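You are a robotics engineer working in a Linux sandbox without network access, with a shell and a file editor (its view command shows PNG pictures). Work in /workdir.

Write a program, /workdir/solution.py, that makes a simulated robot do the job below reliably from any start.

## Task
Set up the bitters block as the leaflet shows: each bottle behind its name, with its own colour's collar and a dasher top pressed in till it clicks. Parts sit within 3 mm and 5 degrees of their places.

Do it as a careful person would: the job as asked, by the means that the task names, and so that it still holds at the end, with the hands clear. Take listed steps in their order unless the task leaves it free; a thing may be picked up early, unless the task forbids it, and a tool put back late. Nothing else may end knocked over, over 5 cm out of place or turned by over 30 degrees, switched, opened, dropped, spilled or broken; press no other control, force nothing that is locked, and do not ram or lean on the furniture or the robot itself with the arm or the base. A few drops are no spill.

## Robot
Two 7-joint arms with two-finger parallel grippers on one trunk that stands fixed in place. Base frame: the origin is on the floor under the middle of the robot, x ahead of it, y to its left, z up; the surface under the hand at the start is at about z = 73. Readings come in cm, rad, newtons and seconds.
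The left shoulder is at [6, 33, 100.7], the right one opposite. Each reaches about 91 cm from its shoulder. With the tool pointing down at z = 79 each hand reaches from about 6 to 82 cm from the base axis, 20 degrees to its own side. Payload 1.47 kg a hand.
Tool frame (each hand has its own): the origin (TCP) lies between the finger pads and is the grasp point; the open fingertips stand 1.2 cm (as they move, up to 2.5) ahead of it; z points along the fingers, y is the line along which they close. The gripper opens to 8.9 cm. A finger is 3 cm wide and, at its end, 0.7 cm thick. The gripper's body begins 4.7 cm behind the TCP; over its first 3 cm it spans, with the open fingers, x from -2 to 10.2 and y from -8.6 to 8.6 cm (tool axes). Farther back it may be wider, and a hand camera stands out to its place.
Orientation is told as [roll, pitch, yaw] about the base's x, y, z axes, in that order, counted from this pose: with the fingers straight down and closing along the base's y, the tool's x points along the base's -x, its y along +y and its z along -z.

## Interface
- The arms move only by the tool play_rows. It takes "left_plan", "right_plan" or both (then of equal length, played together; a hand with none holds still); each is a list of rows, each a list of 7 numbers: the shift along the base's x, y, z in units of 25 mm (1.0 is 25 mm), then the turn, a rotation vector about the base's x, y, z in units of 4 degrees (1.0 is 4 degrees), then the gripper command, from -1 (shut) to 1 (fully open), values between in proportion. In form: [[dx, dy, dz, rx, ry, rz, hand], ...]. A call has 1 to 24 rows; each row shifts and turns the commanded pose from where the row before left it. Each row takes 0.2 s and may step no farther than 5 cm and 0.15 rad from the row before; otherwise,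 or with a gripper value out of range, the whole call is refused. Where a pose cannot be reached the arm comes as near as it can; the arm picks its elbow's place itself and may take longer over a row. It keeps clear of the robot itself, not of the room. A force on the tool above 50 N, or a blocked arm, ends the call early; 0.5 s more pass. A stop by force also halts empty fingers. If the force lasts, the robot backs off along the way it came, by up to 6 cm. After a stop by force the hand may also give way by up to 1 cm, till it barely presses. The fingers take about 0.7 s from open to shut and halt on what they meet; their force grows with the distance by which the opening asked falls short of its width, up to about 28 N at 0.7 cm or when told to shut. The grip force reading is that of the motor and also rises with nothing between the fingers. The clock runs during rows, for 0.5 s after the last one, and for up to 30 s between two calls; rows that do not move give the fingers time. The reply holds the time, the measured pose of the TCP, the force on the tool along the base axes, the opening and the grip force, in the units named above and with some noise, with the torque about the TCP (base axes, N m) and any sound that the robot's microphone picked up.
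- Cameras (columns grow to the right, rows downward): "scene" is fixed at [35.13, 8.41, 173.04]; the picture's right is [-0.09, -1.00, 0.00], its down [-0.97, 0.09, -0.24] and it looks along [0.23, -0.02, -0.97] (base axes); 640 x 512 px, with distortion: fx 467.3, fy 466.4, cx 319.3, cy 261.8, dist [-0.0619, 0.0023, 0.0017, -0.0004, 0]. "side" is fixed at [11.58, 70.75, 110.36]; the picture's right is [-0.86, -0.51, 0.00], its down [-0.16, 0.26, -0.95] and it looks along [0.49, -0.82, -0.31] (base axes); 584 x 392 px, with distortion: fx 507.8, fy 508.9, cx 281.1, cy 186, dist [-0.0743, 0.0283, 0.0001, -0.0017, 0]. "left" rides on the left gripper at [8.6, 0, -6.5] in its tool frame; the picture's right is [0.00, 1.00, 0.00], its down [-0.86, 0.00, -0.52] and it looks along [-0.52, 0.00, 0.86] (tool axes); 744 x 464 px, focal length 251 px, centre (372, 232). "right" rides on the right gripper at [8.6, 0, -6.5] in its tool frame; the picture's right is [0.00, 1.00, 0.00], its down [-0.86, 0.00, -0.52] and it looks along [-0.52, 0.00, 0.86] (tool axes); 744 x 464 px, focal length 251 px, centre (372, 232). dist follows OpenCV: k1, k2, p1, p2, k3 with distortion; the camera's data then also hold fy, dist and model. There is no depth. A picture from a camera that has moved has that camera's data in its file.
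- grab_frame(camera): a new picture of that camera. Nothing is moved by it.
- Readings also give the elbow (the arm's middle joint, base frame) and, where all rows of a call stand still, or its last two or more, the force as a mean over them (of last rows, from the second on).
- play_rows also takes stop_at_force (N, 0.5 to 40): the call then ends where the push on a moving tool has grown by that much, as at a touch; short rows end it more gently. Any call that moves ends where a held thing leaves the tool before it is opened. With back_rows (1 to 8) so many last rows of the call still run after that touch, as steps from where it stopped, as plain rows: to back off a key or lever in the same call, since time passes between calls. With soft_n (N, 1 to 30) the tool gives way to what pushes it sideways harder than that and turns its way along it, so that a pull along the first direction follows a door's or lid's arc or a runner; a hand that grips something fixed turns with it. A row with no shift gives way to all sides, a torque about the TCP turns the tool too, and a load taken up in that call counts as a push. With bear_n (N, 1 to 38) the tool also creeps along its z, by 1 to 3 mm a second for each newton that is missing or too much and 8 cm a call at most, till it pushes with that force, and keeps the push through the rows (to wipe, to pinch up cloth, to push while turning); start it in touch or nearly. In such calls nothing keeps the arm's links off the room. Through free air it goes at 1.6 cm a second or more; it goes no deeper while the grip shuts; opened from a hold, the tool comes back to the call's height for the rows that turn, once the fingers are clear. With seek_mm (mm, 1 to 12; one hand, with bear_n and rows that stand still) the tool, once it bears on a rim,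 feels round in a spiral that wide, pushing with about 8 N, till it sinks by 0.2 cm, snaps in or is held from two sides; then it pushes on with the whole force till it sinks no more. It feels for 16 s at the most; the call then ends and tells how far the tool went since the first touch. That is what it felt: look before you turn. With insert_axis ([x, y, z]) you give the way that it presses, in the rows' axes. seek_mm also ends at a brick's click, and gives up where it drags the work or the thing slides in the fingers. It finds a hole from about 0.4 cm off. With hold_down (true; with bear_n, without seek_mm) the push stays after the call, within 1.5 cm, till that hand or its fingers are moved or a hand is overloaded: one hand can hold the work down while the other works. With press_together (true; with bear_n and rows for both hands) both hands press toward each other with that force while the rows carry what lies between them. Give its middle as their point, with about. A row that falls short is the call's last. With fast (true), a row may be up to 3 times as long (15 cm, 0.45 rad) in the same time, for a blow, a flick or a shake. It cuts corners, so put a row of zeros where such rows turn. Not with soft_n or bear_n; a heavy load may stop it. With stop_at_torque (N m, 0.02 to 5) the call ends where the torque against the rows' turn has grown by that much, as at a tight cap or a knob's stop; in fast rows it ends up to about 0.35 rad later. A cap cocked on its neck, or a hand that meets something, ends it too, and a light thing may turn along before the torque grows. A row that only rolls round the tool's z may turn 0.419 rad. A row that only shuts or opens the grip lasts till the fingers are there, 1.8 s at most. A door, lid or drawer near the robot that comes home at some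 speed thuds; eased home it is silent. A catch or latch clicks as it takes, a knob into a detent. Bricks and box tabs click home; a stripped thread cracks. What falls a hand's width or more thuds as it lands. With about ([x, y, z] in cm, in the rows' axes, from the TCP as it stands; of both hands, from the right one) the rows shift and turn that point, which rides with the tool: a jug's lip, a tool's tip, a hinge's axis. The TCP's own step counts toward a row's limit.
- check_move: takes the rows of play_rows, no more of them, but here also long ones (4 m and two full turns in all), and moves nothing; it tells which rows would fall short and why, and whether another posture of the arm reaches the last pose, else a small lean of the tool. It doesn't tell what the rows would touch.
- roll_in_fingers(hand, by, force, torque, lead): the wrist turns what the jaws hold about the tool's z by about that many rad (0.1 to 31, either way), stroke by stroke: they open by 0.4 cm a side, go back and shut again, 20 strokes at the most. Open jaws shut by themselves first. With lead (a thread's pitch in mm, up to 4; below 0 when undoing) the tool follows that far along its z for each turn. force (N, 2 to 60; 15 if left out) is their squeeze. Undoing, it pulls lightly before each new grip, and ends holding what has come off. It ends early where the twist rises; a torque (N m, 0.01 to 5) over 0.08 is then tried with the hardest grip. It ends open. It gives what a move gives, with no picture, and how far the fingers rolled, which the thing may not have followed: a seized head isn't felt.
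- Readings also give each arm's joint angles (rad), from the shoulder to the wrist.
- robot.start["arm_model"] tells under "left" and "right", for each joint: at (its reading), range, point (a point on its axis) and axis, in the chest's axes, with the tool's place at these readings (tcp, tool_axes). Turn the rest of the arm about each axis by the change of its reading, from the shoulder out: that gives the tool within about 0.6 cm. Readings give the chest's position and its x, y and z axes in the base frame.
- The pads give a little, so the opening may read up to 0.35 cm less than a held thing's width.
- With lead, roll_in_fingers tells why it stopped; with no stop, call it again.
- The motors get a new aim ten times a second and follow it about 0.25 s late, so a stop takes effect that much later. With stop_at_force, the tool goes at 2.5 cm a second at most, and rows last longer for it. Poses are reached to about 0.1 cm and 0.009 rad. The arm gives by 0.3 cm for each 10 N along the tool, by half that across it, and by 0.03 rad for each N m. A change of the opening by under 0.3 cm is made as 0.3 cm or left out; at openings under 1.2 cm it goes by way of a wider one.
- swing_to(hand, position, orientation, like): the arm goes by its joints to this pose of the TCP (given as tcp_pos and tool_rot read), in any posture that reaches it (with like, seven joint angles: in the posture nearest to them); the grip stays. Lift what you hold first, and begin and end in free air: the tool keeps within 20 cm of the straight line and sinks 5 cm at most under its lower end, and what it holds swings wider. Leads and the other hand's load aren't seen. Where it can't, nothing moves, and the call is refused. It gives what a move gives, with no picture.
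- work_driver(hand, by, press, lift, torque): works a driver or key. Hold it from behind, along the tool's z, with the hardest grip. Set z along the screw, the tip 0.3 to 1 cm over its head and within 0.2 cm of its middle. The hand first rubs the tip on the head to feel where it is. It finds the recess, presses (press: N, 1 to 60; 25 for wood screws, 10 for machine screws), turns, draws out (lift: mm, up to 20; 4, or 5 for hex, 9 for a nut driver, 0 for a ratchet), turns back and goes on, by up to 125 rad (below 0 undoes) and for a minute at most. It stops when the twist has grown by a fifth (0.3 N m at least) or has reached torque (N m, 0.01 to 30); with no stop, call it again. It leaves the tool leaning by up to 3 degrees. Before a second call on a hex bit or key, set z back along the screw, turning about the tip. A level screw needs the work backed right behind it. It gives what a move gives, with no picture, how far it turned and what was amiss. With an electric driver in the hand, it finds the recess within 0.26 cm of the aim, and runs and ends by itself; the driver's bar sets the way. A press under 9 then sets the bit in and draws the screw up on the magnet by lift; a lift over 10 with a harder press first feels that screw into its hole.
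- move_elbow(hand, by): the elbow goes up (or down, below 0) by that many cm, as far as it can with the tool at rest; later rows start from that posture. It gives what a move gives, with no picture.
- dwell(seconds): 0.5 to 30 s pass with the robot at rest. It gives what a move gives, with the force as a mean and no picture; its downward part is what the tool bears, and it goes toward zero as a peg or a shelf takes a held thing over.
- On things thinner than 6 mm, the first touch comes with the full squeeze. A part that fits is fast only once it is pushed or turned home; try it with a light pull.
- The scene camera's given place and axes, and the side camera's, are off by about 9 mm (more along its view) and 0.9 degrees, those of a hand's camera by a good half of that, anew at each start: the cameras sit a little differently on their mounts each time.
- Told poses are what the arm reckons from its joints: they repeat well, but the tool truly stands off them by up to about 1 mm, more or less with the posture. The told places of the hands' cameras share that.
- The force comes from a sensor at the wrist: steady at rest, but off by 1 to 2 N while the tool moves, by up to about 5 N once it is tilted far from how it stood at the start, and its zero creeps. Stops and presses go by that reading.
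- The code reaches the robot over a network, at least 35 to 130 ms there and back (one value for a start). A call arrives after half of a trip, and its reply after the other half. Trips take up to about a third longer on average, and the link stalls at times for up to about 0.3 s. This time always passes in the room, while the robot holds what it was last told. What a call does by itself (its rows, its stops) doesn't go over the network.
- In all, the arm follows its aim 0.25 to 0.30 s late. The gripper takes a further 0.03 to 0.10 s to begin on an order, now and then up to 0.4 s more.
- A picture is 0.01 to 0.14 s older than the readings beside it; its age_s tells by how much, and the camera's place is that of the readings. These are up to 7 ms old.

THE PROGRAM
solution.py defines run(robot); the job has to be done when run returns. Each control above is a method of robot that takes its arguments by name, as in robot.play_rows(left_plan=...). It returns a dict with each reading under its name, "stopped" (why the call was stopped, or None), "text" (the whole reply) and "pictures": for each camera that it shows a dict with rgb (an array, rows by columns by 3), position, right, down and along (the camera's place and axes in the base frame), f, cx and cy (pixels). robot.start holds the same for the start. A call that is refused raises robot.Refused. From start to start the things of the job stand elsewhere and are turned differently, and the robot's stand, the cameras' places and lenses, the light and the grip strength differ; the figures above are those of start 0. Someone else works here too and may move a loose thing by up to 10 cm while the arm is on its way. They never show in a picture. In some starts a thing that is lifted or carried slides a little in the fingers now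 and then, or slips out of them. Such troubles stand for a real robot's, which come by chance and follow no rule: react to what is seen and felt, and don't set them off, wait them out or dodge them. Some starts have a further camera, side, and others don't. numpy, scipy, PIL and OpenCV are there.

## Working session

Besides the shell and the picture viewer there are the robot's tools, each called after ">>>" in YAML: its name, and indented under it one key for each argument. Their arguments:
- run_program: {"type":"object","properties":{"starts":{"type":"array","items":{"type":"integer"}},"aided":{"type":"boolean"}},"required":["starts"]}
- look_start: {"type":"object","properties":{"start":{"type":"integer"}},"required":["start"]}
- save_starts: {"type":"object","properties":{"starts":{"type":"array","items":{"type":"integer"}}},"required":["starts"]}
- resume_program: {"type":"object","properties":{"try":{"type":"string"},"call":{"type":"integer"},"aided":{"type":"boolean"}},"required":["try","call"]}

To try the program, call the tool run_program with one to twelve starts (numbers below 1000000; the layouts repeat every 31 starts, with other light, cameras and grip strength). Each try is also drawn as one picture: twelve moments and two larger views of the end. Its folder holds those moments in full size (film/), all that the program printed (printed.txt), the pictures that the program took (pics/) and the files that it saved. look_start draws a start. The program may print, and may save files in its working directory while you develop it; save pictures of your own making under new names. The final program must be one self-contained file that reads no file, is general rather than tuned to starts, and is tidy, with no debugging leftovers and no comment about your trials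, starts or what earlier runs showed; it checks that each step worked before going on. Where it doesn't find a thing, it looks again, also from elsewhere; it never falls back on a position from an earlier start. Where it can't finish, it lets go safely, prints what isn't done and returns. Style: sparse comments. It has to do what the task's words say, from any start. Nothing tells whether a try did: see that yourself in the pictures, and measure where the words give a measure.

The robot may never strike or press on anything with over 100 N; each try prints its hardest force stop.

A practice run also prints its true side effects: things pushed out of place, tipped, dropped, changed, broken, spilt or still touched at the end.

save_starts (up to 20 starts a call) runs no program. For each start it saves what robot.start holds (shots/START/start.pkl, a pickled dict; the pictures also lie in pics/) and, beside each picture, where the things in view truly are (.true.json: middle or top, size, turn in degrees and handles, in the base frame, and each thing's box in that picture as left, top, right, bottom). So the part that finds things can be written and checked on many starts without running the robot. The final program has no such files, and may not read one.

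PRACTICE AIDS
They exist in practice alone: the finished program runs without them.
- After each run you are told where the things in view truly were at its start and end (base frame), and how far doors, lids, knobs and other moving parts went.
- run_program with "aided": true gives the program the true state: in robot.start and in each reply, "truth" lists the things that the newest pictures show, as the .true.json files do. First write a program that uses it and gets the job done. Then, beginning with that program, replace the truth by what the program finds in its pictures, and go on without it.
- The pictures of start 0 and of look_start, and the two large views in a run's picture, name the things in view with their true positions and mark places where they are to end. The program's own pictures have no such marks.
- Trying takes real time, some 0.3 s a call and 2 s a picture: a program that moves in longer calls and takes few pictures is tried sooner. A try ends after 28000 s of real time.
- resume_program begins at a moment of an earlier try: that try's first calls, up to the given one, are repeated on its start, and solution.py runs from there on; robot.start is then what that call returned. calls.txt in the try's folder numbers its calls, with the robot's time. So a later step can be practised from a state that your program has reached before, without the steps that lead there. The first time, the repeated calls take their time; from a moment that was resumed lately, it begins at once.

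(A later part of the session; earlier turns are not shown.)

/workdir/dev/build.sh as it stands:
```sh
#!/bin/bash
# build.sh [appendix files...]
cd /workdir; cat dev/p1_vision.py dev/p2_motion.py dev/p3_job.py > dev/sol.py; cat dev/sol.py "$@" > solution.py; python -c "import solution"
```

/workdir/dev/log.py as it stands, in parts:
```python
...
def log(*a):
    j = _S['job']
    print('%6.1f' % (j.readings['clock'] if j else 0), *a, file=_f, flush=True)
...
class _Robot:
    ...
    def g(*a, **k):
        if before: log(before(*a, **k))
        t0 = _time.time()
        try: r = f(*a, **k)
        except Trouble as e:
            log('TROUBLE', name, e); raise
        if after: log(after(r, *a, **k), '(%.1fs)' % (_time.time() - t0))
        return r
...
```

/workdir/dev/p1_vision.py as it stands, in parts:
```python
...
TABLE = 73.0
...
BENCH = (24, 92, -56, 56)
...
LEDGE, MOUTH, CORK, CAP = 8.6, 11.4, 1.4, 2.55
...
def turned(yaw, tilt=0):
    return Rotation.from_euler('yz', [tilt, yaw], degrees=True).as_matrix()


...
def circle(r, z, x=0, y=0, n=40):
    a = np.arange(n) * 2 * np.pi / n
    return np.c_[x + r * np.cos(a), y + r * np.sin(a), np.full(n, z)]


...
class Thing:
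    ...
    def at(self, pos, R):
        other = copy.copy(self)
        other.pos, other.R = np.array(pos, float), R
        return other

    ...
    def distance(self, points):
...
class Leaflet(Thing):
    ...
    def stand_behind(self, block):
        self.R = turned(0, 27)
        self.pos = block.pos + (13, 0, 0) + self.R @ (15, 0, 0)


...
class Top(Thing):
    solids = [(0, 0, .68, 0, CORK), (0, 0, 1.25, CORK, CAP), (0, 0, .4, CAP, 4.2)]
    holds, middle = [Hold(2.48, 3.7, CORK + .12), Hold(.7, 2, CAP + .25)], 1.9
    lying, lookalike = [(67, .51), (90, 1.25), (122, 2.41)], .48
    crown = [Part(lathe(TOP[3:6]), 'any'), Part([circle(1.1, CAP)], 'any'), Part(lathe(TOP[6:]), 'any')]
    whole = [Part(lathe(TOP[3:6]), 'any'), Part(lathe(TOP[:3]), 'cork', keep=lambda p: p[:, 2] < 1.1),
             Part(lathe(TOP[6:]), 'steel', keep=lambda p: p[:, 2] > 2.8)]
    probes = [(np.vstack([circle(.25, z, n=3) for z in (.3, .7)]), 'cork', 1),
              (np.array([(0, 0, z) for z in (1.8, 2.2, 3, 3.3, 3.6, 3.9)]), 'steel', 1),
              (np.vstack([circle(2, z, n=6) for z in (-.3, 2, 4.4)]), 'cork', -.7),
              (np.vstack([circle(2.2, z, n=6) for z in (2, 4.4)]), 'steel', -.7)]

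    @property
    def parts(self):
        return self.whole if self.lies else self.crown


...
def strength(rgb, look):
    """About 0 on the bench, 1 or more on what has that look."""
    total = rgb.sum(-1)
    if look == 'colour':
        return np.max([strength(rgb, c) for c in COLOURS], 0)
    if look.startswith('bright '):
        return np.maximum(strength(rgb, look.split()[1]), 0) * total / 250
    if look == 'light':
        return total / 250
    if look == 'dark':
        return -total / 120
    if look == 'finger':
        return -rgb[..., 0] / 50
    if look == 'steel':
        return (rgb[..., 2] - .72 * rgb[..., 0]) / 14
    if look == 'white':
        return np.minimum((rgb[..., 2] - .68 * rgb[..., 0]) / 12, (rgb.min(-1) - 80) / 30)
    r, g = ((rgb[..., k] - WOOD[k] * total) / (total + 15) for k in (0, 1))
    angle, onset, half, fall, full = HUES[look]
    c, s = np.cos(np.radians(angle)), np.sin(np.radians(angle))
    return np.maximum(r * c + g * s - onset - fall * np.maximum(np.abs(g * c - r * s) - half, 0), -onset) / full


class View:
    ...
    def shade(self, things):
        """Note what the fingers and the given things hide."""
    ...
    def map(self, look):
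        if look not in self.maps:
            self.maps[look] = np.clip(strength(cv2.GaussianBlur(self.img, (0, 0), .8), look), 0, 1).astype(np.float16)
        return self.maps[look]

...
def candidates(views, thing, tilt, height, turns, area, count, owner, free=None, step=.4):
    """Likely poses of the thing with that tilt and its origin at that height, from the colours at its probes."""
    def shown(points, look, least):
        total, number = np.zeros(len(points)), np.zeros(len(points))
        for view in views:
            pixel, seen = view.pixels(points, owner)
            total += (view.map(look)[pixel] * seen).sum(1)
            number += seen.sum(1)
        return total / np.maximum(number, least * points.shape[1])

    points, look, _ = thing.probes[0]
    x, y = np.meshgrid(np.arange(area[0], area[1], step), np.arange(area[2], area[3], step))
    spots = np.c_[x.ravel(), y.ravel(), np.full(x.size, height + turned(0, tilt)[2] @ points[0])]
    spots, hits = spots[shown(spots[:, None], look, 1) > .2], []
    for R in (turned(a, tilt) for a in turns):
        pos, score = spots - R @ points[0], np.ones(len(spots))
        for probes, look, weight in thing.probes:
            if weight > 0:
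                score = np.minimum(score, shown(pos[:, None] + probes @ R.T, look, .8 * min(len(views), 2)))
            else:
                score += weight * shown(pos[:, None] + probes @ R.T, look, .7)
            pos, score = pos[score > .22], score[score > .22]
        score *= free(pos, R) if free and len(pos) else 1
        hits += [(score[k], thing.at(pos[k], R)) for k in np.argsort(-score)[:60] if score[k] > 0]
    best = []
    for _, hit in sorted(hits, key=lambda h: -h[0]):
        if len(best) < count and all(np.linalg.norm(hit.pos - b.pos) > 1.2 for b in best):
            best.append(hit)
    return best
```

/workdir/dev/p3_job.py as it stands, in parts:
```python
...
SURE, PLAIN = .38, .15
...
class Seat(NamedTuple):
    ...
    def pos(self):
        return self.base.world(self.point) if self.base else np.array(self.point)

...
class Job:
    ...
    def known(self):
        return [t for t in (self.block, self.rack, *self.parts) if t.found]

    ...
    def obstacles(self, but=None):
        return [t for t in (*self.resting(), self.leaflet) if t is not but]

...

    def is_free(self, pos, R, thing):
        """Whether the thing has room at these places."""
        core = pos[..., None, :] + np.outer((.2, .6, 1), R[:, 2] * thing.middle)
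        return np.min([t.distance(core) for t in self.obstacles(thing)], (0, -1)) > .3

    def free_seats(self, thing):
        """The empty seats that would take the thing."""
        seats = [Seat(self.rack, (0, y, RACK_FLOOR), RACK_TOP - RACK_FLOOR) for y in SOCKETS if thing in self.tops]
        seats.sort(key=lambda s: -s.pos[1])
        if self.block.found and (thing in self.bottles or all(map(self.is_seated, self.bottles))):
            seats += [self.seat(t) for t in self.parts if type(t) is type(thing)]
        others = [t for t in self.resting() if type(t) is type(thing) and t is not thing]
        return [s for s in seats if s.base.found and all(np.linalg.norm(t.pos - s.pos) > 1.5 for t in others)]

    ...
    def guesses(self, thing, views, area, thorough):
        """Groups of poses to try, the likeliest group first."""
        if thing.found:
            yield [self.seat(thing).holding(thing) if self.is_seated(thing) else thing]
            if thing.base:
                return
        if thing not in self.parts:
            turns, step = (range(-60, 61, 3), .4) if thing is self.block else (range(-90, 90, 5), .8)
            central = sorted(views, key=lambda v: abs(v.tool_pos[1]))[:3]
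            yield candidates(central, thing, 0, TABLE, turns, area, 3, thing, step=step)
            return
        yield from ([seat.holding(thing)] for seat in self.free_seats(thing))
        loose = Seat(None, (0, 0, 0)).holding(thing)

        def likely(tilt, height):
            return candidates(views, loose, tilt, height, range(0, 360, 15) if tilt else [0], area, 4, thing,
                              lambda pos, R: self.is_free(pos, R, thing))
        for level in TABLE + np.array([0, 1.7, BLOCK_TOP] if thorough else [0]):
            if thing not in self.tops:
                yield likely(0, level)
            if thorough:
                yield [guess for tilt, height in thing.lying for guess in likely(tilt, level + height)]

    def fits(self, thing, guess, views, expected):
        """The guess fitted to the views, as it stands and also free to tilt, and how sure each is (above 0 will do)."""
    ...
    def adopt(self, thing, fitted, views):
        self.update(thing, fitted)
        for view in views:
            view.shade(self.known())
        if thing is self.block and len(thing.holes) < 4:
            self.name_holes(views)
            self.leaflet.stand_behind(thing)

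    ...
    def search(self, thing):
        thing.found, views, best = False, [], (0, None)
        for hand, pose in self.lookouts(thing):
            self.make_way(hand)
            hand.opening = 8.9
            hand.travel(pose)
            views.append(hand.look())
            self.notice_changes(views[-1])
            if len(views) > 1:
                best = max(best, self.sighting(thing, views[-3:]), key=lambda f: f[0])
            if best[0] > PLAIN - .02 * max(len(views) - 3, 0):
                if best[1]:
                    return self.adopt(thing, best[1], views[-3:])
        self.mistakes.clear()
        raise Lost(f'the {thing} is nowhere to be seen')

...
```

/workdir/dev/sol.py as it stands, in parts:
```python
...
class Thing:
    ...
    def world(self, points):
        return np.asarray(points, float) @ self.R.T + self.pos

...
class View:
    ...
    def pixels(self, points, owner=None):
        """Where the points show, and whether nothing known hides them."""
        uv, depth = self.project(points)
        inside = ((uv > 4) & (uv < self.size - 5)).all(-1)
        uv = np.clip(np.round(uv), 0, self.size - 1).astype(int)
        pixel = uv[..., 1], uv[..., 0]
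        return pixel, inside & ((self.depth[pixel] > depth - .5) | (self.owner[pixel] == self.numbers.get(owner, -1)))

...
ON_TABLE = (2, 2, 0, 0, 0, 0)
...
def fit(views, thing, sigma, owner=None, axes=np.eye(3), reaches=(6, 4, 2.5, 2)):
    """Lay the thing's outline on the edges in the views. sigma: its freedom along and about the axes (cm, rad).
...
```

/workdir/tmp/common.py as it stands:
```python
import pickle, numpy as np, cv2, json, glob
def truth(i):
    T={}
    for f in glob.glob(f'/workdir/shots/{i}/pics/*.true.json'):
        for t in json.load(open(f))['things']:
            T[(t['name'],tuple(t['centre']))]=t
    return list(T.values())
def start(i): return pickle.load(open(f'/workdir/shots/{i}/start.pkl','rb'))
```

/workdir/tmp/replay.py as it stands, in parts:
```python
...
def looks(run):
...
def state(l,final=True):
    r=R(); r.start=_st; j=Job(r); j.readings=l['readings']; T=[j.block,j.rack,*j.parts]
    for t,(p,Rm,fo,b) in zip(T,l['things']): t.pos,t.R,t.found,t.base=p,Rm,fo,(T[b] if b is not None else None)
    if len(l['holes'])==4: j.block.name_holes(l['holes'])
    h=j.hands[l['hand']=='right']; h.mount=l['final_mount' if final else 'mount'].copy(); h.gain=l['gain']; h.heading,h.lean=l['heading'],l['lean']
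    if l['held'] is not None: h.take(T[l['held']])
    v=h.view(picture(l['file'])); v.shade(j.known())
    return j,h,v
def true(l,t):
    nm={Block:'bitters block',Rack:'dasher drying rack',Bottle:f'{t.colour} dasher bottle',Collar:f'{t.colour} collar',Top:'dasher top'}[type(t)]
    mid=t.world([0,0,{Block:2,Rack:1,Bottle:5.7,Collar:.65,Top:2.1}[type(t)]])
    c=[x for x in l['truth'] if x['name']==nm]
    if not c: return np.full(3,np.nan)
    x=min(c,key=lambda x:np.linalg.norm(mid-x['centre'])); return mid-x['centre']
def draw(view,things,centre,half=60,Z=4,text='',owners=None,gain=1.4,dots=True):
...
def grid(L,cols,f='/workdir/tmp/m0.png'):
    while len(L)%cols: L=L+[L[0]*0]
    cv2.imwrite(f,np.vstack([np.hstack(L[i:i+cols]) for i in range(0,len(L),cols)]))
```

```bash
cd /workdir/tmp && python -c "
import pickle,numpy as np
np.set_printoptions(precision=2,suppress=True,linewidth=200)
R=pickle.load(open('fp.pkl','rb')); A=np.array([r[2:] for r in R],float)
T=(A[:,1]<.45)&(A[:,0]>0); F=(A[:,1]>2.5)&(A[:,0]>0)
print(T.sum(),F.sum())
for n,m in (('T',T),('F',F)):
    print(n)
    for i,k in zip((0,4,5,6,7,8,9,10),('sure','cap','cork','spout','p cork','p steel','n cork','n steel')): print('  ',k,np.nanpercentile(A[m,i],[0,5,25,50,75,95,100]))
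    print('   tilt',np.histogram(A[m,2],[0,30,55,75,100,140])[0],'z',np.histogram(A[m,3],[72,74,75,76,77,80])[0])
for thr in (.04,.06,.08,.1,.12,.15): print(thr,(A[T,0]>thr).mean().round(2),(A[F,0]>thr).sum())
m=np.nanmean(A[:,4:7],1)
for thr in (.45,.48,.5,.53,.56): print('mean',thr,(m[T]>thr).mean().round(2),(m[F]>thr).sum())
print(A[F][np.argsort(-A[F,0])[:12]])
"
```

```text
35 39
T
   sure [0.01 0.03 0.1  0.13 0.22 0.25 0.33]
   cap [0.36 0.41 0.5  0.59 0.63 0.77 0.79]
   cork [0.26 0.38 0.53 0.79 0.9  0.94 0.97]
   spout [0.12 0.21 0.34 0.41 0.51 0.61 0.74]
   p cork [0.37 0.39 0.63 0.89 1.   1.   1.  ]
   p steel [0.41 0.48 0.79 0.92 0.94 1.   1.  ]
   n cork [0.   0.   0.01 0.03 0.04 0.17 0.2 ]
   n steel [0.   0.02 0.08 0.1  0.18 0.3  0.3 ]
   tilt [ 0  0 15 14  6] z [15 15  4  1  0]
F
   sure [0.   0.   0.02 0.05 0.08 0.11 0.15]
   cap [0.27 0.35 0.4  0.43 0.49 0.58 0.79]
   cork [0.11 0.22 0.34 0.48 0.58 0.68 0.76]
   spout [0.   0.   0.19 0.38 0.5  0.77 1.  ]
   p cork [0.   0.26 0.46 0.76 0.9  1.   1.  ]
   p steel [0.   0.   0.39 0.65 0.73 1.   1.  ]
   n cork [0.   0.   0.01 0.07 0.14 0.29 0.29]
   n steel [0.   0.   0.13 0.18 0.23 0.34 0.62]
   tilt [ 0  0 14  8 17] z [ 8  3 13  0 15]
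0.04 0.91 23
0.06 0.86 14
0.08 0.86 10
0.1 0.74 6
0.12 0.57 2
0.15 0.43 0
mean 0.45 0.89 15
mean 0.48 0.77 10
mean 0.5 0.74 6
mean 0.53 0.71 3
mean 0.56 0.66 2
[[  0.15  15.6  122.    75.41   0.79   0.63   0.19   1.     0.18   0.06   0.06]
 [  0.13   4.4  122.    79.41   0.49   0.76   0.18   1.     0.51   0.19   0.  ]
 [  0.11  35.78  67.    73.51   0.58   0.59   0.     0.9    0.     0.14   0.16]
 [  0.11  35.78  67.    73.51   0.58   0.59   0.     0.9    0.     0.14   0.16]
 [  0.11  33.74 122.    75.41   0.46   0.49   0.5    0.89   0.67   0.29   0.19]
 [  0.1   31.61  67.    75.21   0.47   0.68   0.4    0.79   0.82   0.22   0.17]
 [  0.1   16.46  67.    73.51   0.35   0.67   0.77   0.96   0.73   0.     0.28]
 [  0.1   16.46  67.    73.51   0.35   0.67   0.77   0.96   0.73   0.     0.26]
 [  0.09  25.78 122.    75.41   0.6    0.34   0.09   0.58   0.17   0.11   0.06]
 [  0.09  26.27 122.    79.41   0.52   0.5    0.     0.     0.     0.28   0.  ]
 [  0.07  40.35  67.    73.51   0.43   0.56   0.33   0.54   0.73   0.06   0.13]
 [  0.06  38.92 122.    77.11   0.44   0.5    0.38   0.6    0.71   0.03   0.2 ]]
```

```bash
cd /workdir && python - <<'E'
import re
p='dev/p1_vision.py'; s=open(p).read()
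s=s.replace("""    lying, lookalike = [(67, .51), (90, 1.25), (122, 2.41)], .48""","""    lying, lookalike = [(67, .51), (90, 1.25)], .48""")
s=s.replace("""    probes = [(np.vstack([circle(.25, z, n=3) for z in (.3, .7)]), 'cork', 1),
              (np.array([(0, 0, z) for z in (1.8, 2.2, 3, 3.3, 3.6, 3.9)]), 'steel', 1),
              (np.vstack([circle(2, z, n=6) for z in (-.3, 2, 4.4)]), 'cork', -.7),
              (np.vstack([circle(2.2, z, n=6) for z in (2, 4.4)]), 'steel', -.7)]

    @property
    def parts(self):
        return self.whole if self.lies else self.crown
""","""    end_on = [(circle(.75, CAP, n=8), 'steel', 1), (circle(1.2, CAP, n=16), 'edge', 1), (circle(2.2, CAP, n=12), 'edge', -.5)]
    side_on = [(np.vstack([circle(.25, z, n=3) for z in (.3, .7)]), 'cork', 1),
               (np.array([(0, 0, z) for z in (1.8, 2.2, 3, 3.3, 3.6, 3.9)]), 'steel', 1),
               (np.vstack([circle(2, z, n=6) for z in (-.3, 2, 4.4)]), 'cork', -.7),
               (np.vstack([circle(2.2, z, n=6) for z in (2, 4.4)]), 'steel', -.7)]

    @property
    def parts(self):
        return self.whole if self.lies else self.crown

    @property
    def probes(self):
        return self.side_on if self.lies else self.end_on
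""")
s=s.replace("""    if look == 'light':
""","""    if look == 'edge':
        return cv2.morphologyEx(rgb, cv2.MORPH_GRADIENT, np.ones((7, 7))).max(-1) / 40
    if look == 'light':
""")
s=s.replace("""    points, look, _ = thing.probes[0]
    x, y""","""    thing = thing.at(thing.pos, turned(0, tilt))
    points, look, _ = thing.probes[0]
    x, y""")
s=s.replace("height + turned(0, tilt)[2] @ points[0])]","height + thing.R[2] @ points[0])]")
open(p,'w').write(s)
p='dev/p3_job.py'; s=open(p).read()
s=s.replace("""            if thing not in self.tops:
                yield likely(0, level)
""","""            if thorough or thing not in self.tops:
                yield likely(0, level)
""")
open(p,'w').write(s)
E
dev/build.sh; cd tmp; cat > up.py <<'E'
from replay import *
from multiprocessing import Pool
def one(run):
    res=[]; L=looks(run); log=open(f'../runs/{run}/log.txt').read().split('\n'); ks=[]; on=False
    for line in log:
        if 'SEARCH' in line: on='top' in line; cur=[]
        elif 'PLAN' in line or 'TROUBLE' in line: on=False
        elif on and 'look k=' in line:
            cur.append(int(line.split('=')[1]))
            if len(cur)>1: ks.append(cur[-3:])
    for kk in ks[:30]:
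        j,h,v=state(L[kk[-1]]); j.leaflet.stand_behind(j.block); V=[state(L[k])[2] for k in kk]
        for v in V: v.shade(j.known())
        t=[t for t in j.tops if not t.found]
        if not t: continue
        t=t[0]; t0=time.time(); F=[f for gs in j.guesses(t,V,BENCH,True) for g in gs if not g.base and not g.lies for f in j.fits(t,g,V,False)]
        for su,f in sorted(F,key=lambda f:-f[0])[:3]:
            if su>0: res.append((run,kk[-1],round(su,2),np.linalg.norm(true(L[kk[-1]],f)).round(2),round(f.tilt),f.pos,round(time.time()-t0,1)))
    return res
if __name__=='__main__':
    runs=[r.split('/')[-2] for r in sorted(glob.glob('../runs/017_*/looks.pkl'))]+['016_start0','016_start18']
    R=sum(Pool(2).map(one,runs),[]); pickle.dump(R,open('up.pkl','wb'))
    print('true'); [print(*r) for r in R if r[3]<.6]
    print('false', sum(r[3]>=.6 for r in R)); [print(*r) for r in sorted((r for r in R if r[3]>=.6),key=lambda r:-r[2])[:16]]
E
time python up.py
```

```text
true
017_start6 66 0.31 0.15 0 [46.53 -1.74 73.  ] 1.2
017_start6 66 0.21 0.15 1 [46.56 -1.71 73.03] 1.2
017_start6 66 0.2 0.16 1 [46.55 -1.72 72.96] 1.2
017_start6 67 0.32 0.16 0 [46.54 -1.74 73.  ] 2.0
017_start6 67 0.18 0.17 1 [46.52 -1.78 72.94] 2.0
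017_start6 67 0.09 0.19 6 [46.71 -1.58 73.15] 2.0
017_start6 68 0.27 0.15 0 [46.54 -1.74 73.  ] 2.4
017_start6 68 0.19 0.21 4 [46.34 -1.78 72.89] 2.4
017_start6 69 0.23 0.17 0 [46.53 -1.76 73.  ] 2.0
017_start6 69 0.11 0.18 4 [46.67 -1.77 72.97] 2.0
017_start6 70 0.22 0.15 0 [46.53 -1.74 73.  ] 2.3
017_start6 70 0.1 0.15 1 [46.55 -1.7  73.  ] 2.3
017_start6 71 0.24 0.16 0 [46.53 -1.75 73.  ] 1.7
017_start6 71 0.12 0.15 5 [46.63 -1.58 72.98] 1.7
017_start6 72 0.28 0.14 0 [46.56 -1.73 73.  ] 1.9
017_start6 72 0.08 0.13 8 [46.3  -1.67 72.97] 1.9
017_start6 79 0.14 0.17 0 [46.52 -1.75 73.  ] 0.8
017_start6 80 0.19 0.14 0 [46.58 -1.74 73.  ] 1.7
017_start6 80 0.12 0.12 10 [46.41 -1.35 73.06] 1.7
017_start6 81 0.19 0.13 0 [46.61 -1.73 73.  ] 1.9
017_start6 81 0.15 0.1 10 [46.41 -1.35 73.03] 1.9
017_start6 81 0.13 0.1 9 [46.43 -1.38 72.97] 1.9
017_start6 82 0.26 0.17 0 [46.55 -1.77 73.  ] 1.8
017_start6 82 0.13 0.19 4 [46.46 -1.58 72.85] 1.8
017_start6 82 0.1 0.14 6 [46.33 -1.58 73.08] 1.8
017_start6 83 0.23 0.17 0 [46.53 -1.75 73.  ] 2.3
017_start6 83 0.02 0.3 6 [46.29 -1.92 72.83] 2.3
017_start6 84 0.24 0.17 0 [46.54 -1.76 73.  ] 2.5
017_start6 84 0.1 0.33 14 [45.9  -1.78 72.83] 2.5
017_start6 85 0.27 0.14 0 [46.62 -1.74 73.  ] 2.8
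017_start6 85 0.26 0.35 14 [45.89 -1.83 72.84] 2.8
017_start6 85 0.2 0.16 6 [46.35 -1.81 73.02] 2.8
017_start6 91 0.13 0.18 0 [46.45 -1.7  73.  ] 0.9
017_start6 92 0.23 0.17 0 [46.52 -1.75 73.  ] 1.6
017_start6 92 0.1 0.23 2 [46.55 -1.82 73.13] 1.6
017_start6 93 0.21 0.18 0 [46.5  -1.75 73.  ] 1.9
017_start6 93 0.09 0.19 3 [46.55 -1.86 73.  ] 1.9
017_start6 93 0.09 0.23 4 [46.53 -1.9  73.11] 1.9
017_start6 94 0.19 0.19 0 [46.52 -1.78 73.  ] 2.0
017_start6 94 0.07 0.22 9 [46.79 -1.92 73.09] 2.0
017_start6 94 0.06 0.25 3 [46.39 -1.85 72.88] 2.0
017_start6 95 0.19 0.13 0 [46.54 -1.71 73.  ] 2.0
017_start6 95 0.09 0.15 8 [46.8  -1.85 73.05] 2.0
017_start6 98 0.32 0.18 0 [46.64 -1.78 73.  ] 2.8
017_start6 98 0.0 0.39 6 [46.47 -2.03 72.73] 2.8
017_start6 99 0.32 0.18 0 [46.64 -1.78 73.  ] 2.4
017_start6 99 0.0 0.39 6 [46.47 -2.03 72.73] 2.4
false 23
017_start1 110 0.14 21.23 0 [ 70.78 -31.43  77.  ] 2.1
017_start1 110 0.13 21.2 9 [ 70.78 -31.67  77.28] 2.1
017_start1 109 0.08 21.24 0 [ 70.78 -31.44  77.  ] 2.3
017_start1 97 0.06 2.21 0 [ 60.33 -13.62  77.  ] 1.6
017_start6 69 0.05 0.92 7 [46.57 -1.76 73.89] 2.0
017_start6 75 0.05 23.03 0 [67.86 -9.63 77.  ] 1.9
017_start6 86 0.05 1.39 0 [47.31 -2.4  73.88] 2.8
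017_start6 87 0.05 1.39 0 [47.31 -2.4  73.88] 2.4
017_start1 91 0.04 36.33 0 [ 61.55 -49.06  73.  ] 2.0
017_start6 99 0.04 2.67 0 [48.14 -2.98 74.7 ] 2.4
017_start1 55 0.03 8.83 0 [ 66.85 -11.44  77.  ] 1.4
017_start1 97 0.03 2.72 0 [ 59.16 -13.62  77.  ] 1.6
017_start1 112 0.03 2.72 0 [ 59.14 -13.61  77.  ] 1.8
017_start6 86 0.03 2.62 0 [48.02 -3.01 74.7 ] 2.8
017_start6 87 0.03 2.62 0 [48.02 -3.01 74.7 ] 2.4
017_start1 90 0.02 36.33 0 [ 61.53 -49.07  73.  ] 1.2
real	1m25.053s
user	2m34.723s
sys	0m0.421s
```

```bash
cd /workdir/tmp && cat > t1.py <<'E'
from replay import *
L=looks('017_start1'); ims=[]
for k in (89,90,91,92,102,103):
    l=L[k]; j,h,v=state(l); j.leaflet.stand_behind(j.block)
    tops=[x for x in l['truth'] if x['name']=='dasher top' and x['centre'][2]<80]
    print(k,[(x['centre'],x['tilt']) for x in tops], j.rack.pos, [(t.found,t.pos) for t in j.tops][3])
    if not tops: continue
    t=j.tops[3]; g=t.at(np.array(tops[0]['centre'])-(0,0,2.1),np.eye(3)); g.base=None
    f,q=fit([v],g,ON_TABLE,t); print('   q',q,f.pos,[( (v.map(look)[px]*seen).mean().round(2)) for pts,look,w in g.probes for px,seen in [v.pixels(f.world(pts),t)]], j.is_free(f.pos,f.R,t))
    ims.append(draw(v,[f],f.world([0,0,2]),40,4,str(k),[t]))
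grid(ims,3)
E
python t1.py
```

```text
89 [([60.8, -12.8, 77.1], 0)] [ 59.27 -13.94  73.  ] (False, array([ 65.23, -36.91,  79.41]))
   q 0.0 [ 60.8 -12.8  75. ] [0.0, 0.0, 0.06] True
90 [([60.8, -12.8, 77.1], 0)] [ 59.27 -13.94  73.  ] (False, array([ 65.23, -36.91,  79.41]))
   q 0.7113368854207812 [ 60.78 -13.01  75.  ] [0.37, 1.0, 0.48] True
91 [([60.8, -12.8, 77.1], 0)] [ 59.27 -13.94  73.  ] (False, array([ 65.23, -36.91,  79.41]))
   q 0.7003782414959385 [ 60.82 -12.97  75.  ] [0.7, 1.0, 0.68] True
92 [([60.8, -12.8, 77.1], 0)] [ 59.27 -13.94  73.  ] (False, array([ 65.23, -36.91,  79.41]))
   q 0.702576191409638 [ 60.84 -12.84  75.  ] [0.61, 0.99, 0.66] True
102 [([60.8, -12.8, 77.1], 0)] [ 59.26 -13.83  73.  ] (False, array([58.33, -7.43, 73.31]))
   q 0.7872271603345871 [ 60.66 -12.81  75.  ] [0.99, 0.99, 0.48] True
103 [([60.8, -12.8, 77.1], 0)] [ 59.26 -13.83  73.  ] (False, array([58.33, -7.43, 73.31]))
   q 0.6452504052772178 [ 60.62 -12.87  75.  ] [1.0, 1.0, 0.44] True
```

View /workdir/tmp/m0.png

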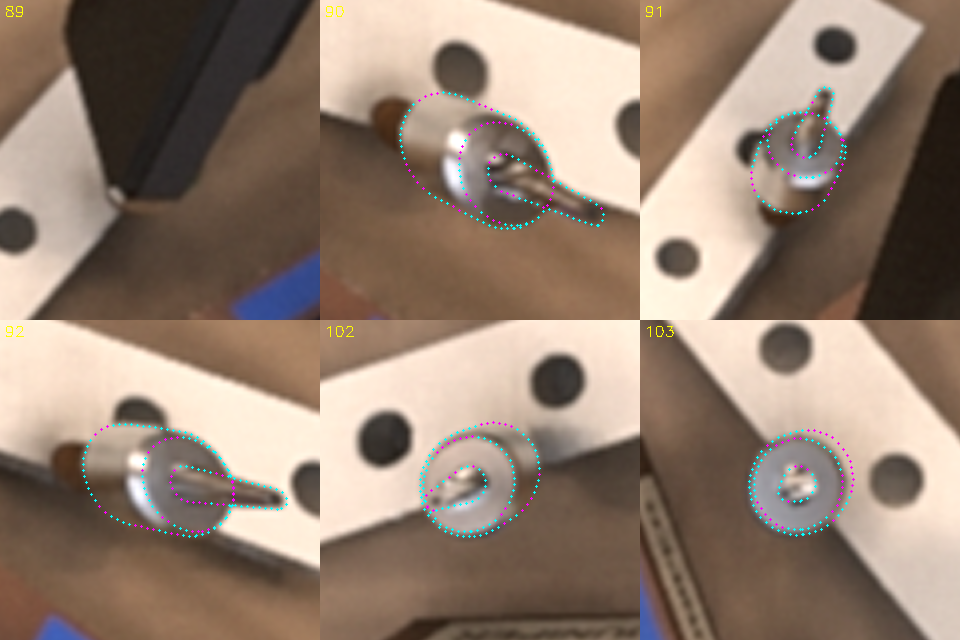

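```bash
cd /workdir && python - <<'E'
p='dev/p3_job.py'; s=open(p).read()
old=s[s.index("    def is_free(self"):s.index("    def free_seats")]
s=s.replace(old,'''    def could_rest(self, pos, R, thing):
        """Whether the thing has room at these places, and something to hold it up."""
        core = pos[..., None, :] + np.outer(np.linspace(.5, thing.middle, 3), R[:, 2])
        room = np.min([core[..., 2] - TABLE] + [t.distance(core) for t in self.obstacles(thing)], (0, -1))
        return (room > .15) & (room < max(solid[2] for solid in thing.solids) + .4)

''')
s=s.replace("self.is_free(","self.could_rest(")
s=s.replace("""            if best[0] > PLAIN - .02 * max(len(views) - 3, 0):
                if best[1]:
                    return self.adopt(thing, best[1], views[-3:])
""","""            if best[0] > np.interp(len(views), (3, 8), (PLAIN, .06)):
                return self.adopt(thing, best[1], views[-3:])
""")
open(p,'w').write(s)
p='dev/p1_vision.py'; s=open(p).read()
s=s.replace("(circle(2.2, CAP, n=12), 'edge', -.5)]","(circle(2.2, CAP, n=12), 'edge', -.3)]")
open(p,'w').write(s)
E
dev/build.sh; cd tmp; python up.py | awk '/^true/{print;next} /^false/{f=1} f{print;next} {k=$1" "$2; if(!(k in s)){s[k]=1; printf "%s:%s(%s) ", substr($1,10),$2,$3}}'; python fp.py
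```

```text
true
1:81(0.31) 1:82(0.28) 1:83(0.25) 1:84(0.25) 1:85(0.25) 1:86(0.24) 1:87(0.19) 1:94(0.19) 1:95(0.24) 1:96(0.29) 1:97(0.27) 1:98(0.25) 1:99(0.23) 1:103(0.27) 1:104(0.28) 1:105(0.34) 1:106(0.29) 1:107(0.24) 1:108(0.32) 1:109(0.24) 1:110(0.31) 1:111(0.32) 1:112(0.28) 1:115(0.32) 6:66(0.31) 6:67(0.32) 6:68(0.27) 6:69(0.23) 6:70(0.22) 6:71(0.24) 6:72(0.28) 6:74(0.31) 6:79(0.14) 6:80(0.19) 6:81(0.18) 6:82(0.26) 6:83(0.23) 6:84(0.24) 6:85(0.27) 6:86(0.18) 6:87(0.18) 6:91(0.13) 6:92(0.23) 6:93(0.21) 6:94(0.19) 6:95(0.19) 6:98(0.32) 6:99(0.32) false 23
017_start10 97 0.09 1.11 0 [ 51.17 -20.23  74.7 ] 1.1
017_start6 69 0.07 0.93 6 [46.56 -1.78 73.89] 2.2
016_start0 11 0.07 0.71 0 [50.4  -1.67 73.  ] 1.9
016_start0 11 0.07 2.01 0 [ 50.13 -22.97  74.7 ] 1.9
017_start1 111 0.06 6.18 0 [ 66.6  -12.12  77.  ] 1.6
017_start6 73 0.05 0.84 0 [46.28 -2.37 73.  ] 2.7
017_start6 75 0.05 23.03 0 [67.86 -9.63 77.  ] 2.2
017_start1 91 0.04 36.33 0 [ 61.55 -49.06  73.  ] 2.2
017_start1 98 0.04 7.4 0 [67.28 -9.83 77.  ] 1.6
017_start1 55 0.03 8.83 0 [ 66.85 -11.44  77.  ] 1.3
017_start1 55 0.03 1.43 0 [56.8  -6.59 74.7 ] 1.3
017_start1 90 0.02 36.33 0 [ 61.53 -49.07  73.  ] 1.3
017_start1 97 0.02 2.61 0 [ 62.37 -12.23  73.  ] 1.5
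017_start10 78 0.02 2.55 13 [ 50.94 -19.15  75.85] 1.4
017_start3 88 0.02 9.59 0 [58.04 -7.52 77.  ] 1.2
017_start6 82 0.02 18.24 0 [63.51 -7.14 77.  ] 2.0multiprocessing.pool.RemoteTraceback: 
"""
Traceback (most recent call last):
  File "/workdir/tmp/fp.py", line 29, in one
    if su>-.06: res.append((run,kk[-1],su,np.linalg.norm(true(L[kk[-1]],f)),f.tilt,f.pos[2],*shares(t,f,V)))
                                                                                             ~~~~~~^^^^^^^
  File "/workdir/tmp/fp.py", line 10, in shares
    for pts,look,w in Top.probes:
                      ^^^^^^^^^^
TypeError: 'property' object is not iterable
"""

The above exception was the direct cause of the following exception:

Traceback (most recent call last):
  File "/workdir/tmp/fp.py", line 33, in <module>
    R=sum(Pool(2).map(one,runs),[]); pickle.dump(R,open('fp.pkl','wb'))
          ~~~~~~~~~~~^^^^^^^^^^
TypeError: 'property' object is not iterable
```

```bash
cd /workdir/tmp && sed -i 's/Top.probes/Top.side_on/' fp.py && python fp.py | grep -E "true|false|sure" && python -c "
import pickle,numpy as np
R=pickle.load(open('fp.pkl','rb'))
print([(r[0][4:],r[1],round(r[2],2),round(r[3],1)) for r in R if r[3]>1 and r[2]>.06])
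b={}
for r in R:
    if r[3]<.5: b[r[0][4:],r[1]]=max(b.get((r[0][4:],r[1]),-1),round(r[2],2))
print({f'{a[5:]}:{k}':float(v) for (a,k),v in b.items()})
"
```

```text
true 23
    sure [0.05 0.08 0.14 0.23 0.33]
false 69
    sure [-0.06 -0.05 -0.02  0.05  0.11]
[('start2', 75, 0.09, np.float64(2.0)), ('start2', 75, 0.09, np.float64(1.8)), ('start2', 75, 0.08, np.float64(1.8)), ('start3', 72, np.float64(0.11), np.float64(8.3)), ('start0', 67, 0.26, np.float64(1.6)), ('start0', 67, 0.11, np.float64(1.6)), ('start0', 67, 0.06, np.float64(17.5)), ('start0', 70, 0.19, np.float64(1.6)), ('start0', 70, 0.11, np.float64(35.8)), ('start0', 70, 0.1, np.float64(16.5)), ('start0', 71, 0.11, np.float64(35.8)), ('start0', 71, 0.11, np.float64(1.6)), ('start0', 71, 0.1, np.float64(16.5)), ('start18', 11, 0.16, np.float64(1.6)), ('start18', 11, 0.07, np.float64(40.3))]
{'10:78': 0.21, '2:71': 0.23, '2:75': 0.23, '3:88': 0.25, '0:11': 0.33, '18:11': 0.18, '18:12': 0.05, '18:13': 0.12, '18:14': 0.08, '18:70': 0.18}
```

```bash
cd /workdir/tmp && python -c "
from replay import *
R=pickle.load(open('fp.pkl','rb'))
for r in R:
    if 1<r[3]<2.2 and r[2]>.06:
        l=looks(r[0])[r[1]]
        print(r[:2],np.array(r[2:6]),[(x['centre'],x['tilt']) for x in l['truth'] if x['name']=='dasher top' and x['tilt']>10])
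"; grep -n -E "SEARCH|sight.*top|TROUBLE" ../runs/015_start0/log.txt | sed -n '/SEARCH/,$p' | head -30 | cut -c1-170
```

```text
('017_start2', 75) [ 0.09  2.03 61.16 75.16] [([61.4, 3.1, 74.2], 90), ([55.8, -13.9, 74.4], 66)]
('017_start2', 75) [ 0.09  1.8  82.04 75.66] [([61.4, 3.1, 74.2], 90), ([55.8, -13.9, 74.4], 66)]
('017_start2', 75) [ 0.08  1.85 67.   75.21] [([61.4, 3.1, 74.2], 90), ([55.8, -13.9, 74.4], 66)]
('015_start0', 67) [ 0.26  1.64 67.   75.21] [([50.3, -1.7, 74.4], 65)]
('015_start0', 67) [ 0.11  1.6  90.   75.95] [([50.3, -1.7, 74.4], 65)]
('015_start0', 70) [ 0.19  1.64 67.   75.21] [([50.3, -1.7, 74.4], 65)]
('015_start0', 71) [ 0.11  1.64 67.   75.21] [([50.3, -1.7, 74.4], 65)]
('015_start18', 11) [ 0.16  1.64 67.   75.21] [([56.4, -1.5, 74.4], 69)]
77:  68.5 SEARCH blue top
90:  80.0  sight blue top 0.23 [48.69 -0.82 73.51] None q ([0.63, 0.61, 0.48, 0.45], 18) err [ 0.13  0.02 -0.07] tilt 67/65 (2.8s)
220: 190.8  sight blue top 0.41 [48.67 -0.82 73.51] None q ([0.79, 0.6], 2) err [ 0.11  0.05 -0.07] tilt 67/65 (0.0s)
227: 192.7  sight blue top 0.12 [48.65 -0.86 73.51] None q ([0.6, 0.5], 2) err [ 0.09 -0.01 -0.07] tilt 67/65 (0.0s)
287: 239.9  sight blue top 0.31 [48.67 -0.82 73.51] None q ([0.72, 0.69], 2) err [ 0.09  0.01 -0.07] tilt 67/65 (0.0s)
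293: 241.7  sight blue top 0.20 [48.65 -0.88 73.51] None q ([0.58, 0.58], 2) err [ 0.07 -0.06 -0.07] tilt 67/65 (0.0s)
302: 251.4 TROUBLE attempt the green collar is not in the fingers
305: 254.3 SEARCH green collar
309: 255.6  sight blue top 0.20 [48.66 -0.77 73.51] None q ([0.59, 0.58], 2) err [ 0.06 -0.   -0.07] tilt 67/65 (0.0s)
313: 259.6  sight blue top 0.34 [48.69 -0.79 73.51] None q ([0.72, 0.72], 2) err [ 0.11  0.03 -0.07] tilt 67/65 (0.0s)
322: 265.4  sight blue top 0.32 [48.63 -0.86 73.51] None q ([0.7, 0.65], 2) err [ 0.07 -0.01 -0.07] tilt 67/65 (0.0s)
328: 267.2  sight blue top 0.28 [48.6  -0.8  73.51] None q ([0.69, 0.66], 2) err [-0.03 -0.07 -0.07] tilt 67/65 (0.0s)
354: 288.3  sight blue top 0.31 [48.69 -0.87 73.51] None q ([0.69, 0.48], 2) err [ 0.09 -0.08 -0.07] tilt 67/65 (0.0s)
385: 319.4  sight red top 0.21 [ 51.39 -14.96  73.6 ] rack q ([0.66, 0.59], 2) err [ 0.09  0.04 -0.  ] tilt 0/0 (0.0s)
387: 319.4  sight blue top 0.26 [48.61 -0.8  73.51] None q ([0.64, 0.62], 2) err [ 0.08  0.13 -0.07] tilt 67/65 (0.0s)
391: 321.0  sight red top 0.16 [ 51.45 -15.01  73.6 ] rack q ([0.61, 0.54], 2) err [ 0.15 -0.01 -0.  ] tilt 0/0 (0.0s)
392: 321.0  sight blue top 0.23 [48.65 -0.81 73.51] None q ([0.61, 0.61], 2) err [ 0.08  0.03 -0.07] tilt 67/65 (0.0s)
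414: 340.8  sight red top 0.29 [63.7   9.69 84.4 ] red bottle q ([0.77], 1) err [ 0.   -0.01 -0.1 ] tilt 0/0 (0.0s)
419: 343.8  sight red top 0.29 [63.71  9.73 84.4 ] red bottle q ([0.77], 1) err [ 0.01  0.03 -0.1 ] tilt 0/0 (0.0s)
424: 346.1  sight red top 0.25 [63.77  9.69 84.4 ] red bottle q ([0.73], 1) err [ 0.07 -0.01 -0.1 ] tilt 0/0 (0.0s)
438: 365.1  sight orange top 0.38 [ 50.37 -19.72  73.6 ] rack q ([0.76, 0.74], 2) err [ 0.07 -0.02 -0.  ] tilt 0/0 (0.1s)
440: 365.1  sight blue top 0.23 [48.7  -0.74 73.51] None q ([0.61, 0.59], 2) err [ 0.1   0.03 -0.07] tilt 67/65 (0.0s)
444: 366.9  sight orange top 0.32 [ 50.39 -19.68  73.6 ] rack q ([0.76, 0.7], 2) err [ 0.09  0.02 -0.  ] tilt 0/0 (0.0s)
463: 383.4  sight orange top 0.04 [65.    2.43 84.4 ] orange bottle q ([0.52], 1) err [ 0.2   0.03 -0.1 ] tilt 0/0 (0.1s)
469: 388.1  sight orange top 0.14 [61.33  4.72 78.25] None q ([0.7, 0.64, 0.52, 0.52], 52) err [-2.69  0.37 -8.35] tilt 90/0 (0.9s)
474: 388.1 TROUBLE pick the orange top is out of reach
475: 388.1 TROUBLE attempt the orange top is out of reach
482: 402.4  sight green top 0.23 [ 49.25 -24.26  73.6 ] rack q ([0.71, 0.61], 2) err [ 0.05  0.04 -0.  ] tilt 0/0 (0.1s)
486: 404.2  sight green top 0.24 [ 49.25 -24.23  73.6 ] rack q ([0.62, 0.59], 2) err [ 0.05  0.07 -0.  ] tilt 0/0 (0.1s)
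504: 420.7  sight green top 0.13 [66.05 -4.8  84.4 ] green bottle q ([0.61], 1) err [ 0.05  0.1  -0.1 ] tilt 0/0 (0.0s)
```

```bash
cd /workdir && python - <<'E'
p='dev/p3_job.py'; s=open(p).read()
old=s[s.index("        room = np.min([core[..., 2] - TABLE]"):s.index("    def free_seats")]
s=s.replace(old,'''        room = np.min([t.distance(core) for t in self.obstacles(thing)], (0, -1))
        drop = np.min([core[..., 2] - TABLE, self.block.distance(core), self.rack.distance(core)], (0, -1))
        return (room > .15) & (drop < max(solid[2] for solid in thing.solids) + .4)

''')
open(p,'w').write(s)
E
dev/build.sh dev/log.py; rm -f log.txt looks.pkl; tail -5 solution.py
```

```text
_run = run
def run(robot):
    try: _run(_Robot(robot))
    except Exception:
        import traceback; log(traceback.format_exc()); raise
```

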